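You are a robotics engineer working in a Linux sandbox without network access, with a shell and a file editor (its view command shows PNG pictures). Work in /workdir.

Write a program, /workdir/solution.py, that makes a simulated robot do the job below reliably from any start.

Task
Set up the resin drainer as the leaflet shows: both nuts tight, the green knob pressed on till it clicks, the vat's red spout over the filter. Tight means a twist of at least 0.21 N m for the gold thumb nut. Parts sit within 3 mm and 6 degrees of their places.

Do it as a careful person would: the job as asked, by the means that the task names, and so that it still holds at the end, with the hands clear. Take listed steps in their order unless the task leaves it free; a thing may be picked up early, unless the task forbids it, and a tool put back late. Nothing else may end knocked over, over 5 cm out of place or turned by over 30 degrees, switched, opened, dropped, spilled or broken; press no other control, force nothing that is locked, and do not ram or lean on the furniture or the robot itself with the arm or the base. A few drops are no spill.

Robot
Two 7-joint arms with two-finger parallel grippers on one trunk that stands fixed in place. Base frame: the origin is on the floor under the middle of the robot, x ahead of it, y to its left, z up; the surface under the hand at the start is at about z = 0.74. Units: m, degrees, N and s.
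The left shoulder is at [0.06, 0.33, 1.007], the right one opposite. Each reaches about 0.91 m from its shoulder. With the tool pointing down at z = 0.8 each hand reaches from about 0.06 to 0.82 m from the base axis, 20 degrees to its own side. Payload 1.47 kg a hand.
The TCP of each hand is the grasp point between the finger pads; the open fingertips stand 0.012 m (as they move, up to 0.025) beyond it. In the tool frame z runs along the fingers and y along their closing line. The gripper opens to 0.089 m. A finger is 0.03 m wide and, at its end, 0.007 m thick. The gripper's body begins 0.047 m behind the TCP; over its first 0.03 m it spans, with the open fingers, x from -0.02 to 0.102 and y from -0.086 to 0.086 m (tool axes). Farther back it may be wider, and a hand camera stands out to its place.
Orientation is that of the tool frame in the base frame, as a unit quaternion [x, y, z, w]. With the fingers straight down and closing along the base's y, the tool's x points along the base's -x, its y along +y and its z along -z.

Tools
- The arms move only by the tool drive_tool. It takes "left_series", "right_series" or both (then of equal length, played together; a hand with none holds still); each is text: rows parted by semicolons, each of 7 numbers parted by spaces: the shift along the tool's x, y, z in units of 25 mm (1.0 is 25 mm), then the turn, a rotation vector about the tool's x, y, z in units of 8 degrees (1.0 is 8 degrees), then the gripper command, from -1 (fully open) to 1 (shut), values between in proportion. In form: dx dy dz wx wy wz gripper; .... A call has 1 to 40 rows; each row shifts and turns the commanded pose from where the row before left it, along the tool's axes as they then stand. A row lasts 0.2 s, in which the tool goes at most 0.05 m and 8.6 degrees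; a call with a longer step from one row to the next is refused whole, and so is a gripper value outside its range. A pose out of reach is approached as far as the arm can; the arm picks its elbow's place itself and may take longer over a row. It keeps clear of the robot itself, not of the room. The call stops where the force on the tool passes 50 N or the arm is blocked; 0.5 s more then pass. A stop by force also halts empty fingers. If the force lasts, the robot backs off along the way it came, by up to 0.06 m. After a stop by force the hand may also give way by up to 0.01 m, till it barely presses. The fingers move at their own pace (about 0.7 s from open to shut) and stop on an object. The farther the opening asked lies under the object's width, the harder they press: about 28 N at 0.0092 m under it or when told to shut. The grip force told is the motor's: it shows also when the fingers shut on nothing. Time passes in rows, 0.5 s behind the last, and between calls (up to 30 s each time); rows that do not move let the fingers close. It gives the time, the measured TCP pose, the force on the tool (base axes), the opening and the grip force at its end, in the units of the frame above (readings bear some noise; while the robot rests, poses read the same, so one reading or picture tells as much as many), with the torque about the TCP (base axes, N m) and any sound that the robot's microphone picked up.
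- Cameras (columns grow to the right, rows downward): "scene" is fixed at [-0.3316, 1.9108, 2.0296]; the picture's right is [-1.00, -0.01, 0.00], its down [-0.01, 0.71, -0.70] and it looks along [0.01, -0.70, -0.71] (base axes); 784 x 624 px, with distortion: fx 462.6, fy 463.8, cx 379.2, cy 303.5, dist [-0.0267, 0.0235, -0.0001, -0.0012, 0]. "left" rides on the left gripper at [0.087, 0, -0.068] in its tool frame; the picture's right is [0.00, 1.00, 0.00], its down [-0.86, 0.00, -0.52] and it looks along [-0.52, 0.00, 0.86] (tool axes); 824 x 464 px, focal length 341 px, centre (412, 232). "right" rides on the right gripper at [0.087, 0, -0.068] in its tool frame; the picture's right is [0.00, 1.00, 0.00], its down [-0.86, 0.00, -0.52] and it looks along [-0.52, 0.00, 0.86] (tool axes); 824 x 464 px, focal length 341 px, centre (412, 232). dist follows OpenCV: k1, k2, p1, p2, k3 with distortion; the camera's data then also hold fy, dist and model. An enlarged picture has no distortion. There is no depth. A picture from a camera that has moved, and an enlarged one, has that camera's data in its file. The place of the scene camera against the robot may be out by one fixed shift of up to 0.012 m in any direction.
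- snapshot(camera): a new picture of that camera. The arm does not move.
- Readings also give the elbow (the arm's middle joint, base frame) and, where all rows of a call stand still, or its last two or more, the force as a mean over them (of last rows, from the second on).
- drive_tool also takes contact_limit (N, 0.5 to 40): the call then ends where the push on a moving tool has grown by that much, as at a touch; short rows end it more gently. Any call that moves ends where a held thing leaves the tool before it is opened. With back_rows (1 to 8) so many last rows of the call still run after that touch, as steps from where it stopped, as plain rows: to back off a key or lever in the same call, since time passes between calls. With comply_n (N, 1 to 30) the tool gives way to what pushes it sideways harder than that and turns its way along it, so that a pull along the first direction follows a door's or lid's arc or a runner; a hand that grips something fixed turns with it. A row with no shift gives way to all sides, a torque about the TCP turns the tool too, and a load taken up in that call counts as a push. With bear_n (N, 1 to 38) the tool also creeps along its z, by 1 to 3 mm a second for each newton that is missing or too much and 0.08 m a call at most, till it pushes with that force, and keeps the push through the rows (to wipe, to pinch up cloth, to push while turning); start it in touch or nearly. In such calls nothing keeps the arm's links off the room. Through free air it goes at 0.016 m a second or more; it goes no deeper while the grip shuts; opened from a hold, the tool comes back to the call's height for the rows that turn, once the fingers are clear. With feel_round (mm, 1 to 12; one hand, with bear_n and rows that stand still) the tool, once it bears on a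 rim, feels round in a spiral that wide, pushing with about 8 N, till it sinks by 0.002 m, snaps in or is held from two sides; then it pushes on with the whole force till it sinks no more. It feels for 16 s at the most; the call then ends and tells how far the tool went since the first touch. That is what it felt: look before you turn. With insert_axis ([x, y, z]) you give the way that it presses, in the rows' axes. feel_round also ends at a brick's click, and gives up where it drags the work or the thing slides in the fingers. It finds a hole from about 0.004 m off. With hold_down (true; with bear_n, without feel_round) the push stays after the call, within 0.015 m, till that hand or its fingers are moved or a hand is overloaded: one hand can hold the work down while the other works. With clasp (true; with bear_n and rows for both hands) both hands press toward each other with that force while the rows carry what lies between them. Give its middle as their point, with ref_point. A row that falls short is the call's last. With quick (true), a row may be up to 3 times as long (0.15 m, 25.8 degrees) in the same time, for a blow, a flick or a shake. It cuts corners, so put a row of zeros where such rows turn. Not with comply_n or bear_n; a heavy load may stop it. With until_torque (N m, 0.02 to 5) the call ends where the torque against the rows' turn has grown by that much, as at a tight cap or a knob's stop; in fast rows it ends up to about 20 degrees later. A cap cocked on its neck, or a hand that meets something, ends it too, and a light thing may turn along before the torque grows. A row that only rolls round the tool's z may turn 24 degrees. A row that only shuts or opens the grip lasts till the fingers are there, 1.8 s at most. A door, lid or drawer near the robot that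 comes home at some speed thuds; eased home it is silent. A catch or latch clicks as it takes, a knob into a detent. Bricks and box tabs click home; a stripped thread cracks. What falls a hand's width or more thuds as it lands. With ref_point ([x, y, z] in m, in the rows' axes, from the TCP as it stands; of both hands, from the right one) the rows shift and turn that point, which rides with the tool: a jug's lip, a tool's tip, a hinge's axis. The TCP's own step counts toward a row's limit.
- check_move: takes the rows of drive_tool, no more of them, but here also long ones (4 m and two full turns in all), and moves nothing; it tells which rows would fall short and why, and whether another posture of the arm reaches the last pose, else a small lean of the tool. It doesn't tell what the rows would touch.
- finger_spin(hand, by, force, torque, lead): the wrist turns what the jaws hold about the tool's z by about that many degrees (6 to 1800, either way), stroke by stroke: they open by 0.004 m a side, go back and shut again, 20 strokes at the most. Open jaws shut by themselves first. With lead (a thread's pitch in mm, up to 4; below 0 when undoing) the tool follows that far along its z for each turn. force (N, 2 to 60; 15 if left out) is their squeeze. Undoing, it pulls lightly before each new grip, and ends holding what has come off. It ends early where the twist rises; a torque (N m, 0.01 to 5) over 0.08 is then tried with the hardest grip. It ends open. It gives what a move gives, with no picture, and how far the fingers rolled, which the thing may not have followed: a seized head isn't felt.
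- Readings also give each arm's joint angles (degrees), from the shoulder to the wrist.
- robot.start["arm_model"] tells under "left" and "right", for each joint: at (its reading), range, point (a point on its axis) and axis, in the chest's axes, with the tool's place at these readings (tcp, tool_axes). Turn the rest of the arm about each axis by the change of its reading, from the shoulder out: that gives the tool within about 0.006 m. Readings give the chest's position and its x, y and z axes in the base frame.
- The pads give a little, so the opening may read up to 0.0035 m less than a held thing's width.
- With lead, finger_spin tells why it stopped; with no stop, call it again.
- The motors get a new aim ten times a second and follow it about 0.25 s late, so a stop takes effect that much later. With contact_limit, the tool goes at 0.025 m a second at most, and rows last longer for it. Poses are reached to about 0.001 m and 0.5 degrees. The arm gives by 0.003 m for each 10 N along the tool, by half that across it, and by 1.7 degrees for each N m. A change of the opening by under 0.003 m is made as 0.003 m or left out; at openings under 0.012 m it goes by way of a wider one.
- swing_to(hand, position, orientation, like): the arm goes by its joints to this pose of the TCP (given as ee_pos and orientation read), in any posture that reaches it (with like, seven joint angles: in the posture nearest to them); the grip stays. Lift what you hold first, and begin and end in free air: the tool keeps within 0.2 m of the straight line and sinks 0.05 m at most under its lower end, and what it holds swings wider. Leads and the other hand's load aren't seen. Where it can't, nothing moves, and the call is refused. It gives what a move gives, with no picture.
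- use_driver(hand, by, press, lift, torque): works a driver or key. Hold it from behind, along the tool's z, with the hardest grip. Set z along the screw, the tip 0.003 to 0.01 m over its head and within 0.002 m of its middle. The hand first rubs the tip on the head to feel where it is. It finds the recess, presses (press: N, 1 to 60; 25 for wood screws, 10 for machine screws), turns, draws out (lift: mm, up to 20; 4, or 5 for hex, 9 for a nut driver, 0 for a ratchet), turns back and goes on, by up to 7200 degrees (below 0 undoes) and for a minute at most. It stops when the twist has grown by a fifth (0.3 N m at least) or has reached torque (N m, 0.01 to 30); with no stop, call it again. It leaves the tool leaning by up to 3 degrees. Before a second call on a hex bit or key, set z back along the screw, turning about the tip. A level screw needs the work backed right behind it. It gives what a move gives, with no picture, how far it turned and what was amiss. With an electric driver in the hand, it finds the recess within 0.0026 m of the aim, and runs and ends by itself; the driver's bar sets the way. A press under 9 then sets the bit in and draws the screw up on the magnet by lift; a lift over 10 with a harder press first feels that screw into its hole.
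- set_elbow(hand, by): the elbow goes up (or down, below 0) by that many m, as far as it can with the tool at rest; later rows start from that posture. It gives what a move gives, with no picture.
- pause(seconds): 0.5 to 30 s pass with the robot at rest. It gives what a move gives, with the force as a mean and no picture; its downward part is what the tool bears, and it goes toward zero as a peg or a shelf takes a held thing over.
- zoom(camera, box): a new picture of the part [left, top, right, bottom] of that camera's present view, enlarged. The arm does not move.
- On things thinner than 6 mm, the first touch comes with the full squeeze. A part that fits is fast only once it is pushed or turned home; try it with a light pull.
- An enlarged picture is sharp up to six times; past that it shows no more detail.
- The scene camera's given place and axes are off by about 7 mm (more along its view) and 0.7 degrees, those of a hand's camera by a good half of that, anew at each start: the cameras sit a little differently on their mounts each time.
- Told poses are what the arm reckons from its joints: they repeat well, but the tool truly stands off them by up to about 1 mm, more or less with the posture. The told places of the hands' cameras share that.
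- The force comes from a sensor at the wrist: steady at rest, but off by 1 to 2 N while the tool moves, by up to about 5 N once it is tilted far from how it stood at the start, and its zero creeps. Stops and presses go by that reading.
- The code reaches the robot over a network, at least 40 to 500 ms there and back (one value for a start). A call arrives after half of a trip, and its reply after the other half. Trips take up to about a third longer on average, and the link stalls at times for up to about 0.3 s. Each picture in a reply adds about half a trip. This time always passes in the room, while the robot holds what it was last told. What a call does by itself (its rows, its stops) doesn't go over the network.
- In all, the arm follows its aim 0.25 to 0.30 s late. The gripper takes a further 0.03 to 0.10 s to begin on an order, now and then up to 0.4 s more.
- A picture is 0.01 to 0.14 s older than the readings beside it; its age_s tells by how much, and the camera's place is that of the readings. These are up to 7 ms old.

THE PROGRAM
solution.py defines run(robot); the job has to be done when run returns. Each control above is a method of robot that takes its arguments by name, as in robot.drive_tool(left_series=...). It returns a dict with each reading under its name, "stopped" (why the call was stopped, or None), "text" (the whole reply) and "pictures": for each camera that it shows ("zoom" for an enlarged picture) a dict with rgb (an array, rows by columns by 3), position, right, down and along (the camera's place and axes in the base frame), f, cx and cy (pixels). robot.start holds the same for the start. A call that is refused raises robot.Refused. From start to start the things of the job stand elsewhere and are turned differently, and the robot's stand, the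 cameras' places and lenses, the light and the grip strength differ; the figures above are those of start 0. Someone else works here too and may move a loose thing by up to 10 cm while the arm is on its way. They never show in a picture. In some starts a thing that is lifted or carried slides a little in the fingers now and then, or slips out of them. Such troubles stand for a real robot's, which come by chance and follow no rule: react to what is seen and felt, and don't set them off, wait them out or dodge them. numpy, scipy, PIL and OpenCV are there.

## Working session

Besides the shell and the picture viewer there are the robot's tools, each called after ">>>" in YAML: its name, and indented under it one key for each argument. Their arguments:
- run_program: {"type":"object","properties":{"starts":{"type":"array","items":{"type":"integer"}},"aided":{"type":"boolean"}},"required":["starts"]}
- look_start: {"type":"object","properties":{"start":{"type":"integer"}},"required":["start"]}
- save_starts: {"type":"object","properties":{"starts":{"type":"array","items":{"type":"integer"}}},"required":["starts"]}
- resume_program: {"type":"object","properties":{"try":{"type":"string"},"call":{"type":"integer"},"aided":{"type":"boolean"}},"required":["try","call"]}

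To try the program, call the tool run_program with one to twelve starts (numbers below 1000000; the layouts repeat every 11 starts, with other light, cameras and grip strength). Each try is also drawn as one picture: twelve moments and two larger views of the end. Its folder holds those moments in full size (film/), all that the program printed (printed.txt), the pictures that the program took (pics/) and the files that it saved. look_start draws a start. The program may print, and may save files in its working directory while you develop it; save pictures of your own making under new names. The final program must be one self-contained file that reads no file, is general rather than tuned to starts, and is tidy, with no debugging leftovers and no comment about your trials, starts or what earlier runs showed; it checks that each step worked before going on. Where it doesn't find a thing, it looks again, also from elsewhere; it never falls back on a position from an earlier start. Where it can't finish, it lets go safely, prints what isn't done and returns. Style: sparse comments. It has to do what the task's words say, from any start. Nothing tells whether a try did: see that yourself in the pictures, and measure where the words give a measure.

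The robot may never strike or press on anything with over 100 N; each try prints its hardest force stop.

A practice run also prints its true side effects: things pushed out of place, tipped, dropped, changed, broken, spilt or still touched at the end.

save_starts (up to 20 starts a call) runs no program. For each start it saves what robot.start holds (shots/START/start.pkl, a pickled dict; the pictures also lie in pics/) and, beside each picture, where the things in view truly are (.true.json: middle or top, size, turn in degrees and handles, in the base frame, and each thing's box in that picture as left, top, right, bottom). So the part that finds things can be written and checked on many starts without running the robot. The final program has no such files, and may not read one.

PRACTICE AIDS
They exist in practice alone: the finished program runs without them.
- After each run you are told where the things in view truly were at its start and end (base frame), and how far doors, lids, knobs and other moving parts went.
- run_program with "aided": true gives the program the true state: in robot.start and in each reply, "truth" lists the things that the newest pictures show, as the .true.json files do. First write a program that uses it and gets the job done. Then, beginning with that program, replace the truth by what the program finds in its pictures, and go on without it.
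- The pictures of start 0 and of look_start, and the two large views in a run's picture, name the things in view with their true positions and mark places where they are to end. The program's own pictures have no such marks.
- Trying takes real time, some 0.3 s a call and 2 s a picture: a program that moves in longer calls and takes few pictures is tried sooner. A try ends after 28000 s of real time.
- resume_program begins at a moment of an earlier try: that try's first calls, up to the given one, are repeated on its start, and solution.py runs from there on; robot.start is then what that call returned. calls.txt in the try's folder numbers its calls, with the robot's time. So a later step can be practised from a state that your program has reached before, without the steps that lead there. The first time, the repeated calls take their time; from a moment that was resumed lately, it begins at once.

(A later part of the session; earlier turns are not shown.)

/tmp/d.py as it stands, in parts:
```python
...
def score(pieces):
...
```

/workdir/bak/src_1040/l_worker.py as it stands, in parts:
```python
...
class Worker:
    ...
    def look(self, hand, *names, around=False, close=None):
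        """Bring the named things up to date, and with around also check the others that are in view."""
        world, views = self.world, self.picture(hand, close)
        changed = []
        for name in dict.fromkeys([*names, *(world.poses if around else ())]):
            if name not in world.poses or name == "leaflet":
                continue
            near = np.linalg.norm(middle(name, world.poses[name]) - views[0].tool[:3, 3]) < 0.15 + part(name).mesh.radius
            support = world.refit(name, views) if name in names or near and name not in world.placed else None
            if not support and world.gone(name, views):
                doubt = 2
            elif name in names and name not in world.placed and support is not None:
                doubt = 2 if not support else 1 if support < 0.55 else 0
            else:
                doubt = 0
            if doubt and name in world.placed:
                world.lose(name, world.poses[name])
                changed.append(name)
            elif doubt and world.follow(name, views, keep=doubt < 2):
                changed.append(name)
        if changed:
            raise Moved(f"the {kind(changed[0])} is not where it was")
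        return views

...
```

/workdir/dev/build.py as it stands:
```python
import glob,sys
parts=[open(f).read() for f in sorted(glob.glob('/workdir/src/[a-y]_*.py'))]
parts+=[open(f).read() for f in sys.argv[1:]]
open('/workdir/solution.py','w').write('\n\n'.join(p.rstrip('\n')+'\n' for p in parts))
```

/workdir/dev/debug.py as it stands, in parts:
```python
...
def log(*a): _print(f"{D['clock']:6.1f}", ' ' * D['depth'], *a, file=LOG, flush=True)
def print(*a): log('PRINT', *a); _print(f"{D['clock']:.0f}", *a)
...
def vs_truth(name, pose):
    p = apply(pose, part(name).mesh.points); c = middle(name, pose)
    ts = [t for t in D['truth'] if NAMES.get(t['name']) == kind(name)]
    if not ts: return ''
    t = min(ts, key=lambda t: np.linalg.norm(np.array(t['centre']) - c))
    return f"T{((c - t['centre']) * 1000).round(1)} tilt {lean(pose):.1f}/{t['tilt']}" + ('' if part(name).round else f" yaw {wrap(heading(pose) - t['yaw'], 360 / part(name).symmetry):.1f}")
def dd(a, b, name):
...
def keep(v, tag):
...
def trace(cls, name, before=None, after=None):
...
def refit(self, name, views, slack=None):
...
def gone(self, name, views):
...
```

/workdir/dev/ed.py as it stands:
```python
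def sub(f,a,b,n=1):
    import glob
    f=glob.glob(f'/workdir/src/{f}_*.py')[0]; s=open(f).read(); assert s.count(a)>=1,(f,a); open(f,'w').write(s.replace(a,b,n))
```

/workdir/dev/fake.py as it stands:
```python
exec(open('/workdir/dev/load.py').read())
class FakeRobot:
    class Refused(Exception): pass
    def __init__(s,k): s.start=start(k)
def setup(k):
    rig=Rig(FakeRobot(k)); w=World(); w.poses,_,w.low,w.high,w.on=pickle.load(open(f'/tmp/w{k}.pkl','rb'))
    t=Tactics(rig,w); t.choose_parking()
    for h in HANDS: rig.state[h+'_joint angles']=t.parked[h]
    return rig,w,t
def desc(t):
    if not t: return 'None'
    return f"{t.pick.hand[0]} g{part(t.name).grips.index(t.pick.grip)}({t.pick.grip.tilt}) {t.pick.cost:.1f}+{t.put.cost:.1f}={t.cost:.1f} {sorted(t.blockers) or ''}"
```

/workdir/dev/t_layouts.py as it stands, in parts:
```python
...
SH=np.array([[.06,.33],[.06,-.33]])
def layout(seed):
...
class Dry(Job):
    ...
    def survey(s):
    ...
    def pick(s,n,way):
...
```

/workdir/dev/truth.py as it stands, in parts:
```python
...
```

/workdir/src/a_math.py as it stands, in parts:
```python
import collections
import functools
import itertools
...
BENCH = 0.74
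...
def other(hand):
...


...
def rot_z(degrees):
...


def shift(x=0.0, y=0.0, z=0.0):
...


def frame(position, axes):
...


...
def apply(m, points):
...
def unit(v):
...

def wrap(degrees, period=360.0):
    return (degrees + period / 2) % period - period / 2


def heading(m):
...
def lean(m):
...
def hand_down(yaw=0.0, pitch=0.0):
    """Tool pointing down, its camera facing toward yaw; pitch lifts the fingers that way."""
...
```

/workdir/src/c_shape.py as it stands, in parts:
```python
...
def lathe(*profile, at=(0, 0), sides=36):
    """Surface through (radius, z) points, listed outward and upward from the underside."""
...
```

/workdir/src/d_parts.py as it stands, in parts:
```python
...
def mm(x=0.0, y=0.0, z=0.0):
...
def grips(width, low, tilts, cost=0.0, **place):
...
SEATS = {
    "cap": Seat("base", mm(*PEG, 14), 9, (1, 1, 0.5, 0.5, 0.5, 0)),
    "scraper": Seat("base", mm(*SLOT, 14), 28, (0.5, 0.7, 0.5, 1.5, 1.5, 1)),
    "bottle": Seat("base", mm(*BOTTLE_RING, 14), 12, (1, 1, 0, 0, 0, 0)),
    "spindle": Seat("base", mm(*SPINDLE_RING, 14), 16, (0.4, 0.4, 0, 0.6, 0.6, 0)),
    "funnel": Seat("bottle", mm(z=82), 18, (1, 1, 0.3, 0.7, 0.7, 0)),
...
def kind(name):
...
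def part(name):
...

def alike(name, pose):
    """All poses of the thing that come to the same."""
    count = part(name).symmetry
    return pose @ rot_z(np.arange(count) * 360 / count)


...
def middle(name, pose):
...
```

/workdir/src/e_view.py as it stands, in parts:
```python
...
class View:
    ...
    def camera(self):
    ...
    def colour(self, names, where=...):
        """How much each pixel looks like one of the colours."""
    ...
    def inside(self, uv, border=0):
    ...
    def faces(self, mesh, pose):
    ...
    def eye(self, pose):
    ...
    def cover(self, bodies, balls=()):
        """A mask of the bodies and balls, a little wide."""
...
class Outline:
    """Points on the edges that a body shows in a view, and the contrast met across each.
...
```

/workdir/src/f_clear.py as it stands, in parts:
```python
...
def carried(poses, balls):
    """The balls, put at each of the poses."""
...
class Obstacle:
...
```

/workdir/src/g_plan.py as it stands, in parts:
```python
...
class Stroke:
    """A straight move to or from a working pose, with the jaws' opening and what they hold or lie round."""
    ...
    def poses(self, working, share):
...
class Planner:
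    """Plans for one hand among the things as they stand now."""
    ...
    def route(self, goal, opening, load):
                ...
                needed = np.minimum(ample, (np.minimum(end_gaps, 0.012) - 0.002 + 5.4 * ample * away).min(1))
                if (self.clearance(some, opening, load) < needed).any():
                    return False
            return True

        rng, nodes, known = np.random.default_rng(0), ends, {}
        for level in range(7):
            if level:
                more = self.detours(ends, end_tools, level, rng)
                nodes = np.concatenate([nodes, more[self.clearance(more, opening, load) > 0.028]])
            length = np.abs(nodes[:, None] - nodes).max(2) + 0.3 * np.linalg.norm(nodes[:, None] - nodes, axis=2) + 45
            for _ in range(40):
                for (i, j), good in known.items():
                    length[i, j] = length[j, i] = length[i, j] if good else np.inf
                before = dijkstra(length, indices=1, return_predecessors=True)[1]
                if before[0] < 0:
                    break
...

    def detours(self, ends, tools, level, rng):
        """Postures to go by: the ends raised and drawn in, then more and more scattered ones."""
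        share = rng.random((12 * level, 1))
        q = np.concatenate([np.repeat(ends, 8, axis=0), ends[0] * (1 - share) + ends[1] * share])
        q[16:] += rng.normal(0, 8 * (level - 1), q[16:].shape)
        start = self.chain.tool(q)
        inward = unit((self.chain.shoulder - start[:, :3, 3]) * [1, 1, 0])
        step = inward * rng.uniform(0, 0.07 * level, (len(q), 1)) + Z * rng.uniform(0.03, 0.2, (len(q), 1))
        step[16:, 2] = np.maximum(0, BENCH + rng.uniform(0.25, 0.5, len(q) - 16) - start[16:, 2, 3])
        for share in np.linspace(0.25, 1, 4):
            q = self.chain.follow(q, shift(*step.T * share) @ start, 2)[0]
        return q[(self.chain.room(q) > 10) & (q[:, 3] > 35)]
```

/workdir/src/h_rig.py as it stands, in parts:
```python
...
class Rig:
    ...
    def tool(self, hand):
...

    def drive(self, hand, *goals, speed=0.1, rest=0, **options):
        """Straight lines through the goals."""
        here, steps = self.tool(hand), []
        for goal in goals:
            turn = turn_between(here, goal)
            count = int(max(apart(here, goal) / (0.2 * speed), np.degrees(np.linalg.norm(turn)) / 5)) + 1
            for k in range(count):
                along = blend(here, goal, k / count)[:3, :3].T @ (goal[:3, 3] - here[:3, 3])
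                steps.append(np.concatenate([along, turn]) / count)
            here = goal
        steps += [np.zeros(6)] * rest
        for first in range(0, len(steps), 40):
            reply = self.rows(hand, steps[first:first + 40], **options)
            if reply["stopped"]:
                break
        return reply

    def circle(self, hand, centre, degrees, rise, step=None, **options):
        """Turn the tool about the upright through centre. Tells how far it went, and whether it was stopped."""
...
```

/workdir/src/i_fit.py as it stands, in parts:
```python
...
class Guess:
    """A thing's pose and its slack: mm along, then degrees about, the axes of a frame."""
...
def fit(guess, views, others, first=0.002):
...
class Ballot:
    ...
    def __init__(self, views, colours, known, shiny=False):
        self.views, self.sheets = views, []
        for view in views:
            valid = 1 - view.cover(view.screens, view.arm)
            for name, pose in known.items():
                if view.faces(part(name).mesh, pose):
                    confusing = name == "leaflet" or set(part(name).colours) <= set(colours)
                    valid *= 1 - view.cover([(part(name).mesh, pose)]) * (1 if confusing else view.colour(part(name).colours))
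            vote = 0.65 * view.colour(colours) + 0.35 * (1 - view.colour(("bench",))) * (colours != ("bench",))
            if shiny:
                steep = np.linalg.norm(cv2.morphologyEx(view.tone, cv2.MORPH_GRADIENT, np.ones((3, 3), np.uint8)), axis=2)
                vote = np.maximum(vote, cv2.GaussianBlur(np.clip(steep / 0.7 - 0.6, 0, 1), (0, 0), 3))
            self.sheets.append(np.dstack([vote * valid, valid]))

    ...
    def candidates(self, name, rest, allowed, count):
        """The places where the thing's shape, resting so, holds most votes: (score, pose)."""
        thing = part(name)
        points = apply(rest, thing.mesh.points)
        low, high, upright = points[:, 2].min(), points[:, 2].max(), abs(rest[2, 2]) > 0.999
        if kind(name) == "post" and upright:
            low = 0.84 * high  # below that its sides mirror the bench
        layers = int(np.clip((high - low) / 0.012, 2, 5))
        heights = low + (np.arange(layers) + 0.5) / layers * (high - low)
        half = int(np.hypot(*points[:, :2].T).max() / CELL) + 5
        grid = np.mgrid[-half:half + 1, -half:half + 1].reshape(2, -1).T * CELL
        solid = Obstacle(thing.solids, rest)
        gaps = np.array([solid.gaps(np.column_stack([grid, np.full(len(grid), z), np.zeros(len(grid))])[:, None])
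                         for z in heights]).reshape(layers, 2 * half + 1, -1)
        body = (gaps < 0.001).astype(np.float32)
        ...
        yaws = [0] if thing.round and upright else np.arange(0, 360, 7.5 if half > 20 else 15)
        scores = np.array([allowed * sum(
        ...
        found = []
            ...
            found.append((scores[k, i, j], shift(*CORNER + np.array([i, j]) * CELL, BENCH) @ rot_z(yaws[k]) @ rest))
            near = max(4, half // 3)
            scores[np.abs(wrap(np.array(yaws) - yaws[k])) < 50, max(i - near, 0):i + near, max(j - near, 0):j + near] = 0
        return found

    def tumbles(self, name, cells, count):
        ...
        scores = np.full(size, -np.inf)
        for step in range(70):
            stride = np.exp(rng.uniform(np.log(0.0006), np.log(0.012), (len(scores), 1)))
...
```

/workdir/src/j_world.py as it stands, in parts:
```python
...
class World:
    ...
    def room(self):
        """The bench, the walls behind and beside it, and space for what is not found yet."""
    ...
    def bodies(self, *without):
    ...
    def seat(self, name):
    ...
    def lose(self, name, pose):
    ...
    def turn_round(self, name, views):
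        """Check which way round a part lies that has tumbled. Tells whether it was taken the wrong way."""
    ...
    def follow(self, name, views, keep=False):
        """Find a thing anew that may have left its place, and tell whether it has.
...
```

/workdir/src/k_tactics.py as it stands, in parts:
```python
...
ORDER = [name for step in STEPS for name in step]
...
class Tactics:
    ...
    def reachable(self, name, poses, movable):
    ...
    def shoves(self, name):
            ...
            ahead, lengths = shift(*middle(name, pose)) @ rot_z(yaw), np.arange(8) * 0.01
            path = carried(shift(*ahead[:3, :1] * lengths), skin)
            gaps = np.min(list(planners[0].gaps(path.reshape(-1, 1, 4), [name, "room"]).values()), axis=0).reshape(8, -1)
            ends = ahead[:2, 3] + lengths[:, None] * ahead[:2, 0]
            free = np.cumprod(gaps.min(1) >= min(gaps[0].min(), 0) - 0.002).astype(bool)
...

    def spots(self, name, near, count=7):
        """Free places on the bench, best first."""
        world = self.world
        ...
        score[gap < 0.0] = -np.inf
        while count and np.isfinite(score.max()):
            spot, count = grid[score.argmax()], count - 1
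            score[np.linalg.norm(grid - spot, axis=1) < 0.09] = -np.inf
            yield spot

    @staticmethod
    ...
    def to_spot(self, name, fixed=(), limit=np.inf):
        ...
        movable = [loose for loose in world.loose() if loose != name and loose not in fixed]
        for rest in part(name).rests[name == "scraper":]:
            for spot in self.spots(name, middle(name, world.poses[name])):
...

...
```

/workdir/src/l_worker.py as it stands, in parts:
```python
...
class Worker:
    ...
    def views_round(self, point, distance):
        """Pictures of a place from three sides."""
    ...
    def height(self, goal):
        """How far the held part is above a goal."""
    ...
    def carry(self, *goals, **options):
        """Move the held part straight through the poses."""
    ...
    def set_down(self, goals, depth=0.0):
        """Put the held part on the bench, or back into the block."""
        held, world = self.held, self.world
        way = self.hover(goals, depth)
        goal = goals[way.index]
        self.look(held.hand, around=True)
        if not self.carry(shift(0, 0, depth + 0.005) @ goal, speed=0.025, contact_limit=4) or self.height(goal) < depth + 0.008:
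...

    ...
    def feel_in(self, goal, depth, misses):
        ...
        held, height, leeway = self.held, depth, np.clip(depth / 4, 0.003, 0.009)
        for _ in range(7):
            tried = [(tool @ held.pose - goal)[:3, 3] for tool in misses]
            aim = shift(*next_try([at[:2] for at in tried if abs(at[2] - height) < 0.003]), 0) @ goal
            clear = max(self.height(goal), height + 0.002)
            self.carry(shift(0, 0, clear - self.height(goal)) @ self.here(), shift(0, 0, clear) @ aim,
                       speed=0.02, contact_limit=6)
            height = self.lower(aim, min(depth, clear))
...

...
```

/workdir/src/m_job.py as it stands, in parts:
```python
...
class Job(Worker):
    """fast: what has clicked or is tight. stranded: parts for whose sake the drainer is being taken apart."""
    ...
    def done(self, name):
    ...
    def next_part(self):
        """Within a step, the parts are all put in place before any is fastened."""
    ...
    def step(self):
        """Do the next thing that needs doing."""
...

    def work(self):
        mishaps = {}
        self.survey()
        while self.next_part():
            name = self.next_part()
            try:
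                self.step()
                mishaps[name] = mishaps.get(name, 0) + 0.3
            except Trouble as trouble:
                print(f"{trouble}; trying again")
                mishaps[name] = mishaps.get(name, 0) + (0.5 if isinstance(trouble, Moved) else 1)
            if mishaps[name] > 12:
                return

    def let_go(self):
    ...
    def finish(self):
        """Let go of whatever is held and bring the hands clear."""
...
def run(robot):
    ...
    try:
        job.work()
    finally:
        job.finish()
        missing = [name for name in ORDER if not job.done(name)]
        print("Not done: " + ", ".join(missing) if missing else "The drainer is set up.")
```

```bash
cd /workdir && cat > /tmp/t.py <<'EOF'
__name__='x'
exec(open('/workdir/dev/t_layouts.py').read())
print('seen', [round(float(np.linalg.norm(SH-middle('vat',w[0]['vat'])[:2],axis=1).min()),2) for w in W])
for n in ('cap','knob','nut1','nut2','filter','funnel','bottle','roll','spindle','cradle'): print(n, max(round(float(np.linalg.norm(SH-middle(n,w[0][n])[:2],axis=1).min()),3) for w in W), end='; ')
print()
for s in (1,18,44):
    P=layout(s)[0]; v=middle('vat',P['vat'])[:2]; print(s,v,np.linalg.norm(SH-v,axis=1),round(heading(P['vat'])),'leaflet',P['leaflet'][:2,3],round(heading(P['leaflet'])),'base',P['base'][:2,3])
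EOF
OMP_NUM_THREADS=1 python3 /tmp/t.py
```

```text
seen [0.64, 0.86, 0.62, 0.77, 0.64, 0.69, 0.62, 0.64, 0.65, 0.64, 0.63]
cap 0.87; knob 0.831; nut1 0.687; nut2 0.706; filter 0.855; funnel 0.806; bottle 0.866; roll 0.873; spindle 0.868; cradle 0.545; 
1 [ 0.904 -0.084] [0.94  0.879] -5 leaflet [ 0.882 -0.463] -86 base [ 0.68  -0.112]
18 [0.88  0.006] [0.882 0.886] -29 leaflet [ 0.897 -0.319] -87 base [ 0.551 -0.033]
44 [ 0.911 -0.034] [0.926 0.901] 100 leaflet [ 0.9   -0.371] -94 base [ 0.57  -0.043]
```

```bash
cd /workdir && cat > /tmp/t.py <<'EOF'
__name__='x'
exec(open('/workdir/dev/t_layouts.py').read())
J=Dry(1); J.survey(); T=J.tactics; w=J.world
def can(n,pose):
    return T.reachable(n,{n:pose,'leaflet':shift(3,3,0)},[])
w.poses={'leaflet':shift(3,3,0)}; w.high[0]=1.03
for n,rest in (('vat',0),('cap',0),('knob',0),('nut1',0),('filter',1),('filter',2),('funnel',1),('funnel',2),('cradle',0)):
  for d in (.83,.85,.87,.89):
    xy=SH[1]+d*np.array([np.cos(.3),np.sin(.3)])
    r=part(n).rests[rest]
    print(n,rest,d,''.join('#' if can(n,shift(*xy,BENCH)@rot_z(y)@shift(*-middle(n,r)[:2],0)@r) else '.' for y in (range(0,360,15) if lean(r)%180>5 or not part(n).round else [0])),flush=True)
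print([(n,sorted({round(lean(w[0][n])) for w in W})) for n in SEATS])
EOF
OMP_NUM_THREADS=1 timeout 550 python3 /tmp/t.py
```

```text
vat 0 0.83 ########################
vat 0 0.85 .##############.#######.
vat 0 0.87 ..############..#######.
vat 0 0.89 ...#.#####.##....##.##..
cap 0 0.83 #
cap 0 0.85 #
cap 0 0.87 #
cap 0 0.89 #
knob 0 0.83 #
knob 0 0.85 #
knob 0 0.87 #
knob 0 0.89 #
nut1 0 0.83 #
nut1 0 0.85 #
nut1 0 0.87 #
nut1 0 0.89 #
filter 1 0.83 ########################
filter 1 0.85 ########################
filter 1 0.87 ########################
filter 1 0.89 #####..#............#.##
filter 2 0.83 #
filter 2 0.85 #
filter 2 0.87 #
filter 2 0.89 .
funnel 1 0.83 ########################
funnel 1 0.85 ######....#######.....##
funnel 1 0.87 ####.......######......#
funnel 1 0.89 ####...................#
funnel 2 0.83 #
funnel 2 0.85 #
funnel 2 0.87 #
funnel 2 0.89 .
cradle 0 0.83 ..##########...########.
cradle 0 0.85 ..##########.....######.
cradle 0 0.87 ..#########......#####..
cradle 0 0.89 ...########.......####..
[('cap', [0]), ('scraper', [1, 2, 3]), ('bottle', [0]), ('spindle', [0]), ('funnel', [0, 65]), ('roll', [0]), ('filter', [0]), ('knob', [0]), ('post1', [0, 1]), ('post2', [0, 1, 2]), ('cradle', [0]), ('nut1', [0]), ('nut2', [0]), ('vat', [0])]
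```

```bash
cd /workdir && cat > /tmp/t.py <<'EOF'
__name__='x'
exec(open('/workdir/dev/t_layouts.py').read())
J=Dry(1); J.survey(); T=J.tactics; w=J.world
w.poses={'leaflet':shift(3,3,0)}; w.high[0]=1.03
base=list(part('vat').grips)
def show(tag,extra):
  part('vat').grips=base+extra; print(tag,len(extra))
  for d in (.85,.87,.89):
    xy=SH[1]+d*np.array([np.cos(.3),np.sin(.3)])
    print('  ',d,''.join('#' if T.reachable('vat',{'vat':shift(*xy,BENCH)@rot_z(y)@shift(*-part('vat').mesh.middle[:2],0),'leaflet':shift(3,3,0)},[]) else '.' for y in range(0,360,15)),flush=True)
show('end55',[g for yaw in (0,180) for g in grips(12,7,(55,-55),1,at=mm(0,64)@rot_z(yaw),beyond=0)])
show('end+spout',[g for yaw in (0,180) for y in (64,) for g in grips(12,12,(45,-45,55,-55),1,at=mm(0,y)@rot_z(yaw),beyond=-8)])
show('spout',[g for yaw in (0,180) for g in grips(26,10,(45,-45,55,-55,65,-65),1,at=mm(0,-76)@rot_z(90+yaw),beyond=0)])
show('side',[g for yaw in (90,270) for s in (1,-1) for y in (40,-40) for g in grips(12,13,(45,-45,55,-55),1,at=mm(s*40,y)@rot_z(yaw),beyond=0)])
EOF
OMP_NUM_THREADS=1 timeout 550 python3 /tmp/t.py
```

```text
end55 4
   0.85 .##############.#######.
   0.87 ..############..#######.
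   0.89 ...#.#####.##....##.##..
end+spout 8
   0.85 ###############.#######.
   0.87 .#############..#######.
   0.89 ..############...##.##..
spout 12
   0.85 .######################.
   0.87 ..#####################.
   0.89 ...#.#####.##..########.
side 32
   0.85 .##############.#######.
   0.87 ..############..#######.
   0.89 ...#.#####.##....##.##..
```

```bash
cd /workdir && python3 dev/build.py && cat > /tmp/unused.py <<'EOF'
import ast,re,collections
s=open('/workdir/solution.py').read(); t=ast.parse(s)
loads=collections.Counter(); defs=set(); attrs=set()
for n in ast.walk(t):
    if isinstance(n,ast.Name) and isinstance(n.ctx,ast.Load): loads[n.id]+=1
    if isinstance(n,ast.Attribute):
        if isinstance(n.ctx,ast.Load): loads[n.attr]+=1
        else: attrs.add(n.attr)
    if isinstance(n,(ast.FunctionDef,ast.ClassDef)): defs.add(n.name)
for n in t.body:
    if isinstance(n,ast.Assign):
        for x in ast.walk(n.targets[0]):
            if isinstance(x,ast.Name): defs.add(x.id)
print('unused',[d for d in defs|attrs if not loads[d] and d[:2]!='__'])
for f in ast.walk(t):
    if isinstance(f,ast.FunctionDef):
        L={n.id for n in ast.walk(f) if isinstance(n,ast.Name) and isinstance(n.ctx,ast.Load)}
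        S={n.id for n in ast.walk(f) if isinstance(n,ast.Name) and isinstance(n.ctx,ast.Store)}|{a.arg for a in f.args.args}
        if S-L-{'_','self'}: print(f.name,S-L-{'_','self'})
        d=[a.arg for a in f.args.args][len(f.args.args)-len(f.args.defaults):]
        calls=[c for c in ast.walk(t) if isinstance(c,ast.Call) and getattr(c.func,'attr',getattr(c.func,'id',None))==f.name]
        pos=[a.arg for a in f.args.args if a.arg!='self']
        for a in d:
            if calls and not any(len(c.args)>pos.index(a) or any(isinstance(x,ast.Starred) for x in c.args) or any(k.arg==a for k in c.keywords) for c in calls): print('default never given',f.name,a)
EOF
python3 /tmp/unused.py; awk 'length>120 {print FILENAME":"FNR": "$0}' src/*.py
```

```text
unused ['run']
default never given wrap period
facing {'eye'}
detours {'tools'}
tumbles {'step'}
default never given spots count
put_away {'world'}
src/c_shape.py:60:         self.triangles, self.normals, self.areas = triangles[areas > 1e-9], unit(normals[areas > 1e-9]), areas[areas > 1e-9]
src/d_parts.py:125:         ("black", "white"), [lathe((0, 0), (27.1, 0), (27.1, 69.6), (13.6, 79.8), (13.6, 100), (10.1, 100), (10.1, 60))],
src/d_parts.py:172:         ("wood", "yellow", "orange"), [lathe((4, 0), (8.4, 0), (8.4, 4.6), (13.8, 4.6), (13.8, 14.5), (4, 14.5), (4, 0))],
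src/i_fit.py:27:         outlines = (Outline(view, mesh, self.pose, others, colours=colours) for view in views if view.faces(mesh, self.pose))
src/i_fit.py:131:         points = apply(pose, thing.skin[((view.eye(pose) - thing.skin) * thing.facing).sum(1) > 0.3 * np.linalg.norm(view.eye(pose))])
src/i_fit.py:168:                     valid *= 1 - view.cover([(part(name).mesh, pose)]) * (1 if confusing else view.colour(part(name).colours))
src/i_fit.py:171:                 steep = np.linalg.norm(cv2.morphologyEx(view.tone, cv2.MORPH_GRADIENT, np.ones((3, 3), np.uint8)), axis=2)
src/i_fit.py:207:             scores[np.abs(wrap(np.array(yaws) - yaws[k])) < 50, max(i - near, 0):i + near, max(j - near, 0):j + near] = 0
src/i_fit.py:221:                 area = 1 if normals is None else np.abs(normals @ unit(points[:, 0] - view.camera[:3, 3])[..., None])[..., 0]
src/i_fit.py:235:             turned = Rotation.from_rotvec(rng.normal(size=centres.shape) * 1.5 * stride / mesh.radius).as_matrix() @ turns
src/j_world.py:115:         return any((Obstacle(part(known).solids, self.poses[known]).gaps(balls) < -0.005).mean() > 0.1 for known in among)
src/j_world.py:154:                 places = [pose @ rot_z(turn) for pose in places[:4] for turn in ((0, 180) if name == "vat" else (0, 22, 45, 67))]
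src/j_world.py:163:         """A guess for a part that may lie anyhow, if any: the best fit from the places and from poses round the best."""
src/j_world.py:285:             guess = max((fit(Guess("fingers", view.tool @ start, (slack, slack, slack, 0, 0, 0), view.tool), [view], [], 0.003)
src/k_tactics.py:93:         return any(self.pick(planner, name, poses[name], grip, movable) for grip in part(name).grips for planner in planners)
src/k_tactics.py:110:                     way, sweep = self.planner(hand, {**self.world.poses, name: seat}).sweep(shift(*seat[:3, 3]), grip, name)
src/k_tactics.py:125:             gaps = np.min(list(planners[0].gaps(path.reshape(-1, 1, 4), [name, "room"]).values()), axis=0).reshape(8, -1)
src/l_worker.py:70:             place, yaws = place + spread * rng.uniform(-0.07, 0.05, 3) * [1, 1, 0], np.add(yaws, spread * rng.uniform(-35, 35))
src/l_worker.py:98:             views += self.sweep() if near is None else self.views_round(np.array([*near[:2], near[2] / 2 + BENCH / 2]), 0.33)
src/l_worker.py:123:         """Follow the part in the fingers, where it may have slid down or turned. felt: how much too early it touched."""
src/l_worker.py:157:             near = np.linalg.norm(middle(name, world.poses[name]) - views[0].tool[:3, 3]) < 0.15 + part(name).mesh.radius
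src/l_worker.py:168:             elif world.follow(name, views, keep=doubt < 2) if doubt else name in names and world.turn_round(name, views):
src/l_worker.py:286:         if not self.carry(shift(0, 0, depth + 0.005) @ goal, speed=0.025, contact_limit=4) or self.height(goal) < depth + 0.008:
src/l_worker.py:312:                     for rest in part(held.name).rests[held.name == "scraper":] for spot in self.tactics.spots(held.name, near)]
src/m_job.py:180:             went += rig.circle(hand, centre, -min(room + went, 7 if went and reading - zero < 0.1 else 3), 0.0, step=2)[0]
```

```bash
cd /workdir && cat > /tmp/e.py <<'EOF'
exec(open('/workdir/dev/ed.py').read())
sub('a','import collections\n','''"""Sets up the resin drainer, in the order of its leaflet.

The hand cameras find each thing by fitting its shape to the pictures. Grips and arm routes are planned round what was
found. Each part is watched in the fingers, felt into its seat and looked at there; one that is moved or slips out is
looked for and fetched again. A pose is a 4 x 4 matrix in the base frame.
"""
import collections
''')
sub('a','''def wrap(degrees, period=360.0):
    return (degrees + period / 2) % period - period / 2''','''def wrap(degrees):
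    return (degrees + 180) % 360 - 180''')
sub('c','''        self.triangles, self.normals, self.areas = triangles[areas > 1e-9], unit(normals[areas > 1e-9]), areas[areas > 1e-9]
''','''        real = areas > 1e-9
        self.triangles, self.normals, self.areas = triangles[real], unit(normals[real]), areas[real]
''')
sub('d','("black", "white"), [lathe((0, 0), (27.1, 0)','("black", "white"),\n        [lathe((0, 0), (27.1, 0)')
sub('d','("wood", "yellow", "orange"), [lathe((4, 0)','("wood", "yellow", "orange"),\n        [lathe((4, 0)')
sub('d','''def alike(name, pose):''','''def stable_rests(name):
    """The ways to set a part down on the bench; the scraper does not stand by itself."""
    return part(name).rests[1:] if name == "scraper" else part(name).rests


def alike(name, pose):''')
sub('g','self.detours(ends, end_tools, level, rng)','self.detours(ends, level, rng)')
sub('g','def detours(self, ends, tools, level, rng)','def detours(self, ends, level, rng)')
sub('h','speed=0.1, rest=0, **options','speed=0.1, **options')
sub('h','        steps += [np.zeros(6)] * rest\n','')
sub('i','''        outlines = (Outline(view, mesh, self.pose, others, colours=colours) for view in views if view.faces(mesh, self.pose))
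''','''        outlines = (Outline(view, mesh, self.pose, others, colours=colours)
                    for view in views if view.faces(mesh, self.pose))
''')
sub('i','''        points = apply(pose, thing.skin[((view.eye(pose) - thing.skin) * thing.facing).sum(1) > 0.3 * np.linalg.norm(view.eye(pose))])
''','''        eye = view.eye(pose)
        points = apply(pose, thing.skin[((eye - thing.skin) * thing.facing).sum(1) > 0.3 * np.linalg.norm(eye)])
''')
sub('i','''                if view.faces(part(name).mesh, pose):
                    confusing = name == "leaflet" or set(part(name).colours) <= set(colours)
                    valid *= 1 - view.cover([(part(name).mesh, pose)]) * (1 if confusing else view.colour(part(name).colours))
''','''                thing = part(name)
                if view.faces(thing.mesh, pose):
                    confusing = name == "leaflet" or set(thing.colours) <= set(colours)
                    valid *= 1 - view.cover([(thing.mesh, pose)]) * (1 if confusing else view.colour(thing.colours))
''')
sub('i','''                steep = np.linalg.norm(cv2.morphologyEx(view.tone, cv2.MORPH_GRADIENT, np.ones((3, 3), np.uint8)), axis=2)
''','''                gradient = cv2.morphologyEx(view.tone, cv2.MORPH_GRADIENT, np.ones((3, 3), np.uint8))
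                steep = np.linalg.norm(gradient, axis=2)
''')
sub('i','''            near = max(4, half // 3)
            scores[np.abs(wrap(np.array(yaws) - yaws[k])) < 50, max(i - near, 0):i + near, max(j - near, 0):j + near] = 0
''','''            near, similar = max(4, half // 3), np.abs(wrap(np.array(yaws) - yaws[k])) < 50
            scores[similar, max(i - near, 0):i + near, max(j - near, 0):j + near] = 0
''')
sub('i','''                area = 1 if normals is None else np.abs(normals @ unit(points[:, 0] - view.camera[:3, 3])[..., None])[..., 0]
                total = total + area * image[at[..., 1], at[..., 0]] * (view.inside(uv) & (depth > 0.03))
''','''                vote = image[at[..., 1], at[..., 0]] * (view.inside(uv) & (depth > 0.03))
                if normals is not None:
                    vote = vote * np.abs(normals @ unit(points[:, 0] - view.camera[:3, 3])[..., None])[..., 0]
                total = total + vote
''')
sub('i','for step in range(70):','for _ in range(70):')
sub('i','''            turned = Rotation.from_rotvec(rng.normal(size=centres.shape) * 1.5 * stride / mesh.radius).as_matrix() @ turns
''','''            nudge = rng.normal(size=centres.shape) * 1.5 * stride / mesh.radius
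            turned = Rotation.from_rotvec(nudge).as_matrix() @ turns
''')
sub('j','''        return any((Obstacle(part(known).solids, self.poses[known]).gaps(balls) < -0.005).mean() > 0.1 for known in among)
''','''        obstacles = (Obstacle(part(known).solids, self.poses[known]) for known in among)
        return any((obstacle.gaps(balls) < -0.005).mean() > 0.1 for obstacle in obstacles)
''')
sub('j','''                places = [pose @ rot_z(turn) for pose in places[:4] for turn in ((0, 180) if name == "vat" else (0, 22, 45, 67))]
''','''                turns = (0, 180) if name == "vat" else (0, 22, 45, 67)
                places = [pose @ rot_z(turn) for pose in places[:4] for turn in turns]
''')
sub('j','"""A guess for a part that may lie anyhow, if any: the best fit from the places and from poses round the best."""','"""At most one guess for a part that may lie anyhow: the best fit from the places and from round the best."""')
sub('j','''            guess = max((fit(Guess("fingers", view.tool @ start, (slack, slack, slack, 0, 0, 0), view.tool), [view], [], 0.003)
                         for start in starts), key=Guess.evidence)
''','''            guesses = (Guess("fingers", view.tool @ at, (slack, slack, slack, 0, 0, 0), view.tool) for at in starts)
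            guess = max((fit(guess, [view], [], 0.003) for guess in guesses), key=Guess.evidence)
''')
sub('k','''        return any(self.pick(planner, name, poses[name], grip, movable) for grip in part(name).grips for planner in planners)
''','''        return any(self.pick(planner, name, poses[name], grip, movable)
                   for grip in part(name).grips for planner in planners)
''')
sub('k','''                    way, sweep = self.planner(hand, {**self.world.poses, name: seat}).sweep(shift(*seat[:3, 3]), grip, name)
''','''                    planner = self.planner(hand, {**self.world.poses, name: seat})
                    way, sweep = planner.sweep(shift(*seat[:3, 3]), grip, name)
''')
sub('k','''            path = carried(shift(*ahead[:3, :1] * lengths), skin)
            gaps = np.min(list(planners[0].gaps(path.reshape(-1, 1, 4), [name, "room"]).values()), axis=0).reshape(8, -1)
''','''            path = carried(shift(*ahead[:3, :1] * lengths), skin).reshape(-1, 1, 4)
            gaps = np.min(list(planners[0].gaps(path, [name, "room"]).values()), axis=0).reshape(8, -1)
''')
sub('k','''    def spots(self, name, near, count=7):
        """Free places on the bench, best first."""''','''    def spots(self, name, near):
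        """A few free places on the bench, best first."""''')
sub('k','''        while count and np.isfinite(score.max()):
            spot, count = grid[score.argmax()], count - 1
            score[np.linalg.norm(grid - spot, axis=1) < 0.09] = -np.inf
            yield spot
''','''        for _ in range(7):
            if np.isfinite(score.max()):
                spot = grid[score.argmax()]
                score[np.linalg.norm(grid - spot, axis=1) < 0.09] = -np.inf
                yield spot
''')
sub('k','for rest in part(name).rests[name == "scraper":]:','for rest in stable_rests(name):')
sub('l','''            place, yaws = place + spread * rng.uniform(-0.07, 0.05, 3) * [1, 1, 0], np.add(yaws, spread * rng.uniform(-35, 35))
            planner = Planner(self.rig, hand, self.world.room(), self.world.poses, self.tactics.parked.get(other(hand)))
            way = planner.way(shift(*place) @ hand_down(yaws, pitch), Stroke(), Stroke())
''','''            place = place + spread * rng.uniform(-0.07, 0.05, 3) * [1, 1, 0]
            yaws = np.add(yaws, spread * rng.uniform(-35, 35))
            way = self.tactics.planner(hand).way(shift(*place) @ hand_down(yaws, pitch), Stroke(), Stroke())
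''')
sub('l','''            views += self.sweep() if near is None else self.views_round(np.array([*near[:2], near[2] / 2 + BENCH / 2]), 0.33)
''','''            if near is None:
                views += self.sweep()
            else:
                views += self.views_round(np.array([*near[:2], (near[2] + BENCH) / 2]), 0.33)
''')
sub('l','"""Follow the part in the fingers, where it may have slid down or turned. felt: how much too early it touched."""','"""Follow the part in the fingers, where it may have slid or turned. felt: how much too early it touched."""')
sub('l','''            near = np.linalg.norm(middle(name, world.poses[name]) - views[0].tool[:3, 3]) < 0.15 + part(name).mesh.radius
            support = world.refit(name, views) if name in names or near and name not in world.placed else None
''','''            away = np.linalg.norm(middle(name, world.poses[name]) - views[0].tool[:3, 3]) - part(name).mesh.radius
            support = world.refit(name, views) if name in names or away < 0.15 and name not in world.placed else None
''')
sub('l','''            elif world.follow(name, views, keep=doubt < 2) if doubt else name in names and world.turn_round(name, views):
                changed.append(name)
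''','''            elif doubt and world.follow(name, views, keep=doubt < 2):
                changed.append(name)
            elif not doubt and name in names and world.turn_round(name, views):
                changed.append(name)
''')
sub('l','''        if not self.carry(shift(0, 0, depth + 0.005) @ goal, speed=0.025, contact_limit=4) or self.height(goal) < depth + 0.008:
''','''        stopped = self.carry(shift(0, 0, depth + 0.005) @ goal, speed=0.025, contact_limit=4)
        if not stopped or self.height(goal) < depth + 0.008:
''')
sub('l','''        held, world = self.held, self.world
        options = [(alike(held.name, held.origin), SEATS[held.name].depth)] * (held.carrier == "block" and not held.met)
        near = self.rig.tool(held.hand)[:3, 3]
''','''        held, near = self.held, self.rig.tool(self.held.hand)[:3, 3]
        options = [(alike(held.name, held.origin), SEATS[held.name].depth)] * (held.carrier == "block" and not held.met)
''')
sub('l','for rest in part(held.name).rests[held.name == "scraper":] for spot','for rest in stable_rests(held.name) for spot')
sub('m','''            went += rig.circle(hand, centre, -min(room + went, 7 if went and reading - zero < 0.1 else 3), 0.0, step=2)[0]
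''','''            stride = 7 if went and reading - zero < 0.1 else 3
            went += rig.circle(hand, centre, -min(room + went, stride), 0.0, step=2)[0]
''')
sub('m','''    def work(self):
        mishaps = {}
        self.survey()
        while self.next_part():
            name = self.next_part()
            try:
                self.step()
                mishaps[name] = mishaps.get(name, 0) + 0.3
            except Trouble as trouble:
                print(f"{trouble}; trying again")
                mishaps[name] = mishaps.get(name, 0) + (0.5 if isinstance(trouble, Moved) else 1)
            if mishaps[name] > 12:
                return
''','''    def assemble(self):
        """Go on till all is done, or one part has taken too many tries. Tells whether all is done."""
        effort = collections.Counter()
        while name := self.next_part():
            if effort[name] > 12:
                return False
            try:
                self.step()
                effort[name] += 0.3
            except Trouble as trouble:
                print(f"{trouble}; trying again")
                effort[name] += 0.5 if isinstance(trouble, Moved) else 1
        return True

    def inspect(self):
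        """Look the finished drainer over from three sides for parts that have left their places."""
        world = self.world
        views = self.views_round(middle("funnel", world.poses["funnel"]), 0.38)
        for name in ORDER:
            if name in world.placed and world.gone(name, views):
                print(f"the {kind(name)} is not seen in its place; looking for it")
                world.lose(name, world.poses[name])

    def work(self):
        self.survey()
        if self.assemble():
            self.inspect()
            self.assemble()
''')
sub('m','''    try:
        job.work()
    finally:
        job.finish()
        missing = [name for name in ORDER if not job.done(name)]
        print("Not done: " + ", ".join(missing) if missing else "The drainer is set up.")''','''    for stage in (job.work, job.finish):
        try:
            stage()
        except Exception as error:
            print(f"Can't go on: {error!r}")
    missing = [name for name in ORDER if not job.done(name)]
    print("Not done: " + ", ".join(missing) if missing else "The drainer is set up.")''')
EOF
python3 /tmp/e.py && grep -n "rest=" src/*.py; python3 dev/build.py && python3 -c "import solution" && python3 /tmp/unused.py; awk 'length>120 {print FILENAME":"FNR": "$0}' src/*.py; grep -n "wrap(" dev/debug.py | cut -c1-80; grep -n "#" src/*.py | grep -v -- "------"
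```

```text
unused ['run']
facing {'eye'}
13:    return f"T{((c - t['centre']) * 1000).round(1)} tilt {lean(pose):.1f}/{t[
src/e_view.py:3:# Each colour is a stretch in (log R/G, log B/G), counted from the bench's green.
src/i_fit.py:189:            low = 0.84 * high  # below that its sides mirror the bench
src/l_worker.py:7:# The cradle goes down with one end higher, so that its holes find their studs one at a time.
src/l_worker.py:10:# These are held by a rim that is too short for the pads to square.
src/l_worker.py:336:            # Only a nut that is upside down slips over the thread.
src/m_job.py:4:# What has to be fastened, and what can't be taken out any more once it is.
```

```bash
cd /workdir && python3 - <<'EOF'
s=open('dev/debug.py').read()
s=s.replace("wrap(heading(pose) - t['yaw'], 360 / part(name).symmetry)","wrap((heading(pose) - t['yaw']) * part(name).symmetry) / part(name).symmetry")
s+='''
trace(Job, 'inspect', lambda s: '==== inspect')
_work = Job.work
def work(self):
    try: _work(self)
    except Exception: log('PRINT CRASH', traceback.format_exc()); raise
Job.work = work
_vr = Worker.views_round
def views_round(self, *a):
    vs = _vr(self, *a)
    if not self.next_part():
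        for v in vs: keep(v, 'inspect')
        log('PRINT tints', len(vs), {n: '%.2f %.2f %d' % _tint(n, self.world.poses[n], vs, self.world.bodies(n)) for n in ORDER})
    return vs
Worker.views_round = views_round
'''
open('dev/debug.py','w').write(s)
EOF
grep -n "wrap(.*,.*)" dev/t_find.py dev/truth.py | head -3; OMP_NUM_THREADS=1 timeout 200 python3 dev/t_layouts.py 2 6; python3 dev/build.py dev/debug.py dev/drops.py && python3 -c "import solution"
```

```text
2 ok [ 0.45 -0.1 ] 18 7s
3 ok [ 0.56 -0.05] -14 8s ~bottle
4 ok [0.56 0.01] 1 10s ~post2
5 ok [ 0.51 -0.07] 74 13s ~post1 ~vat
```

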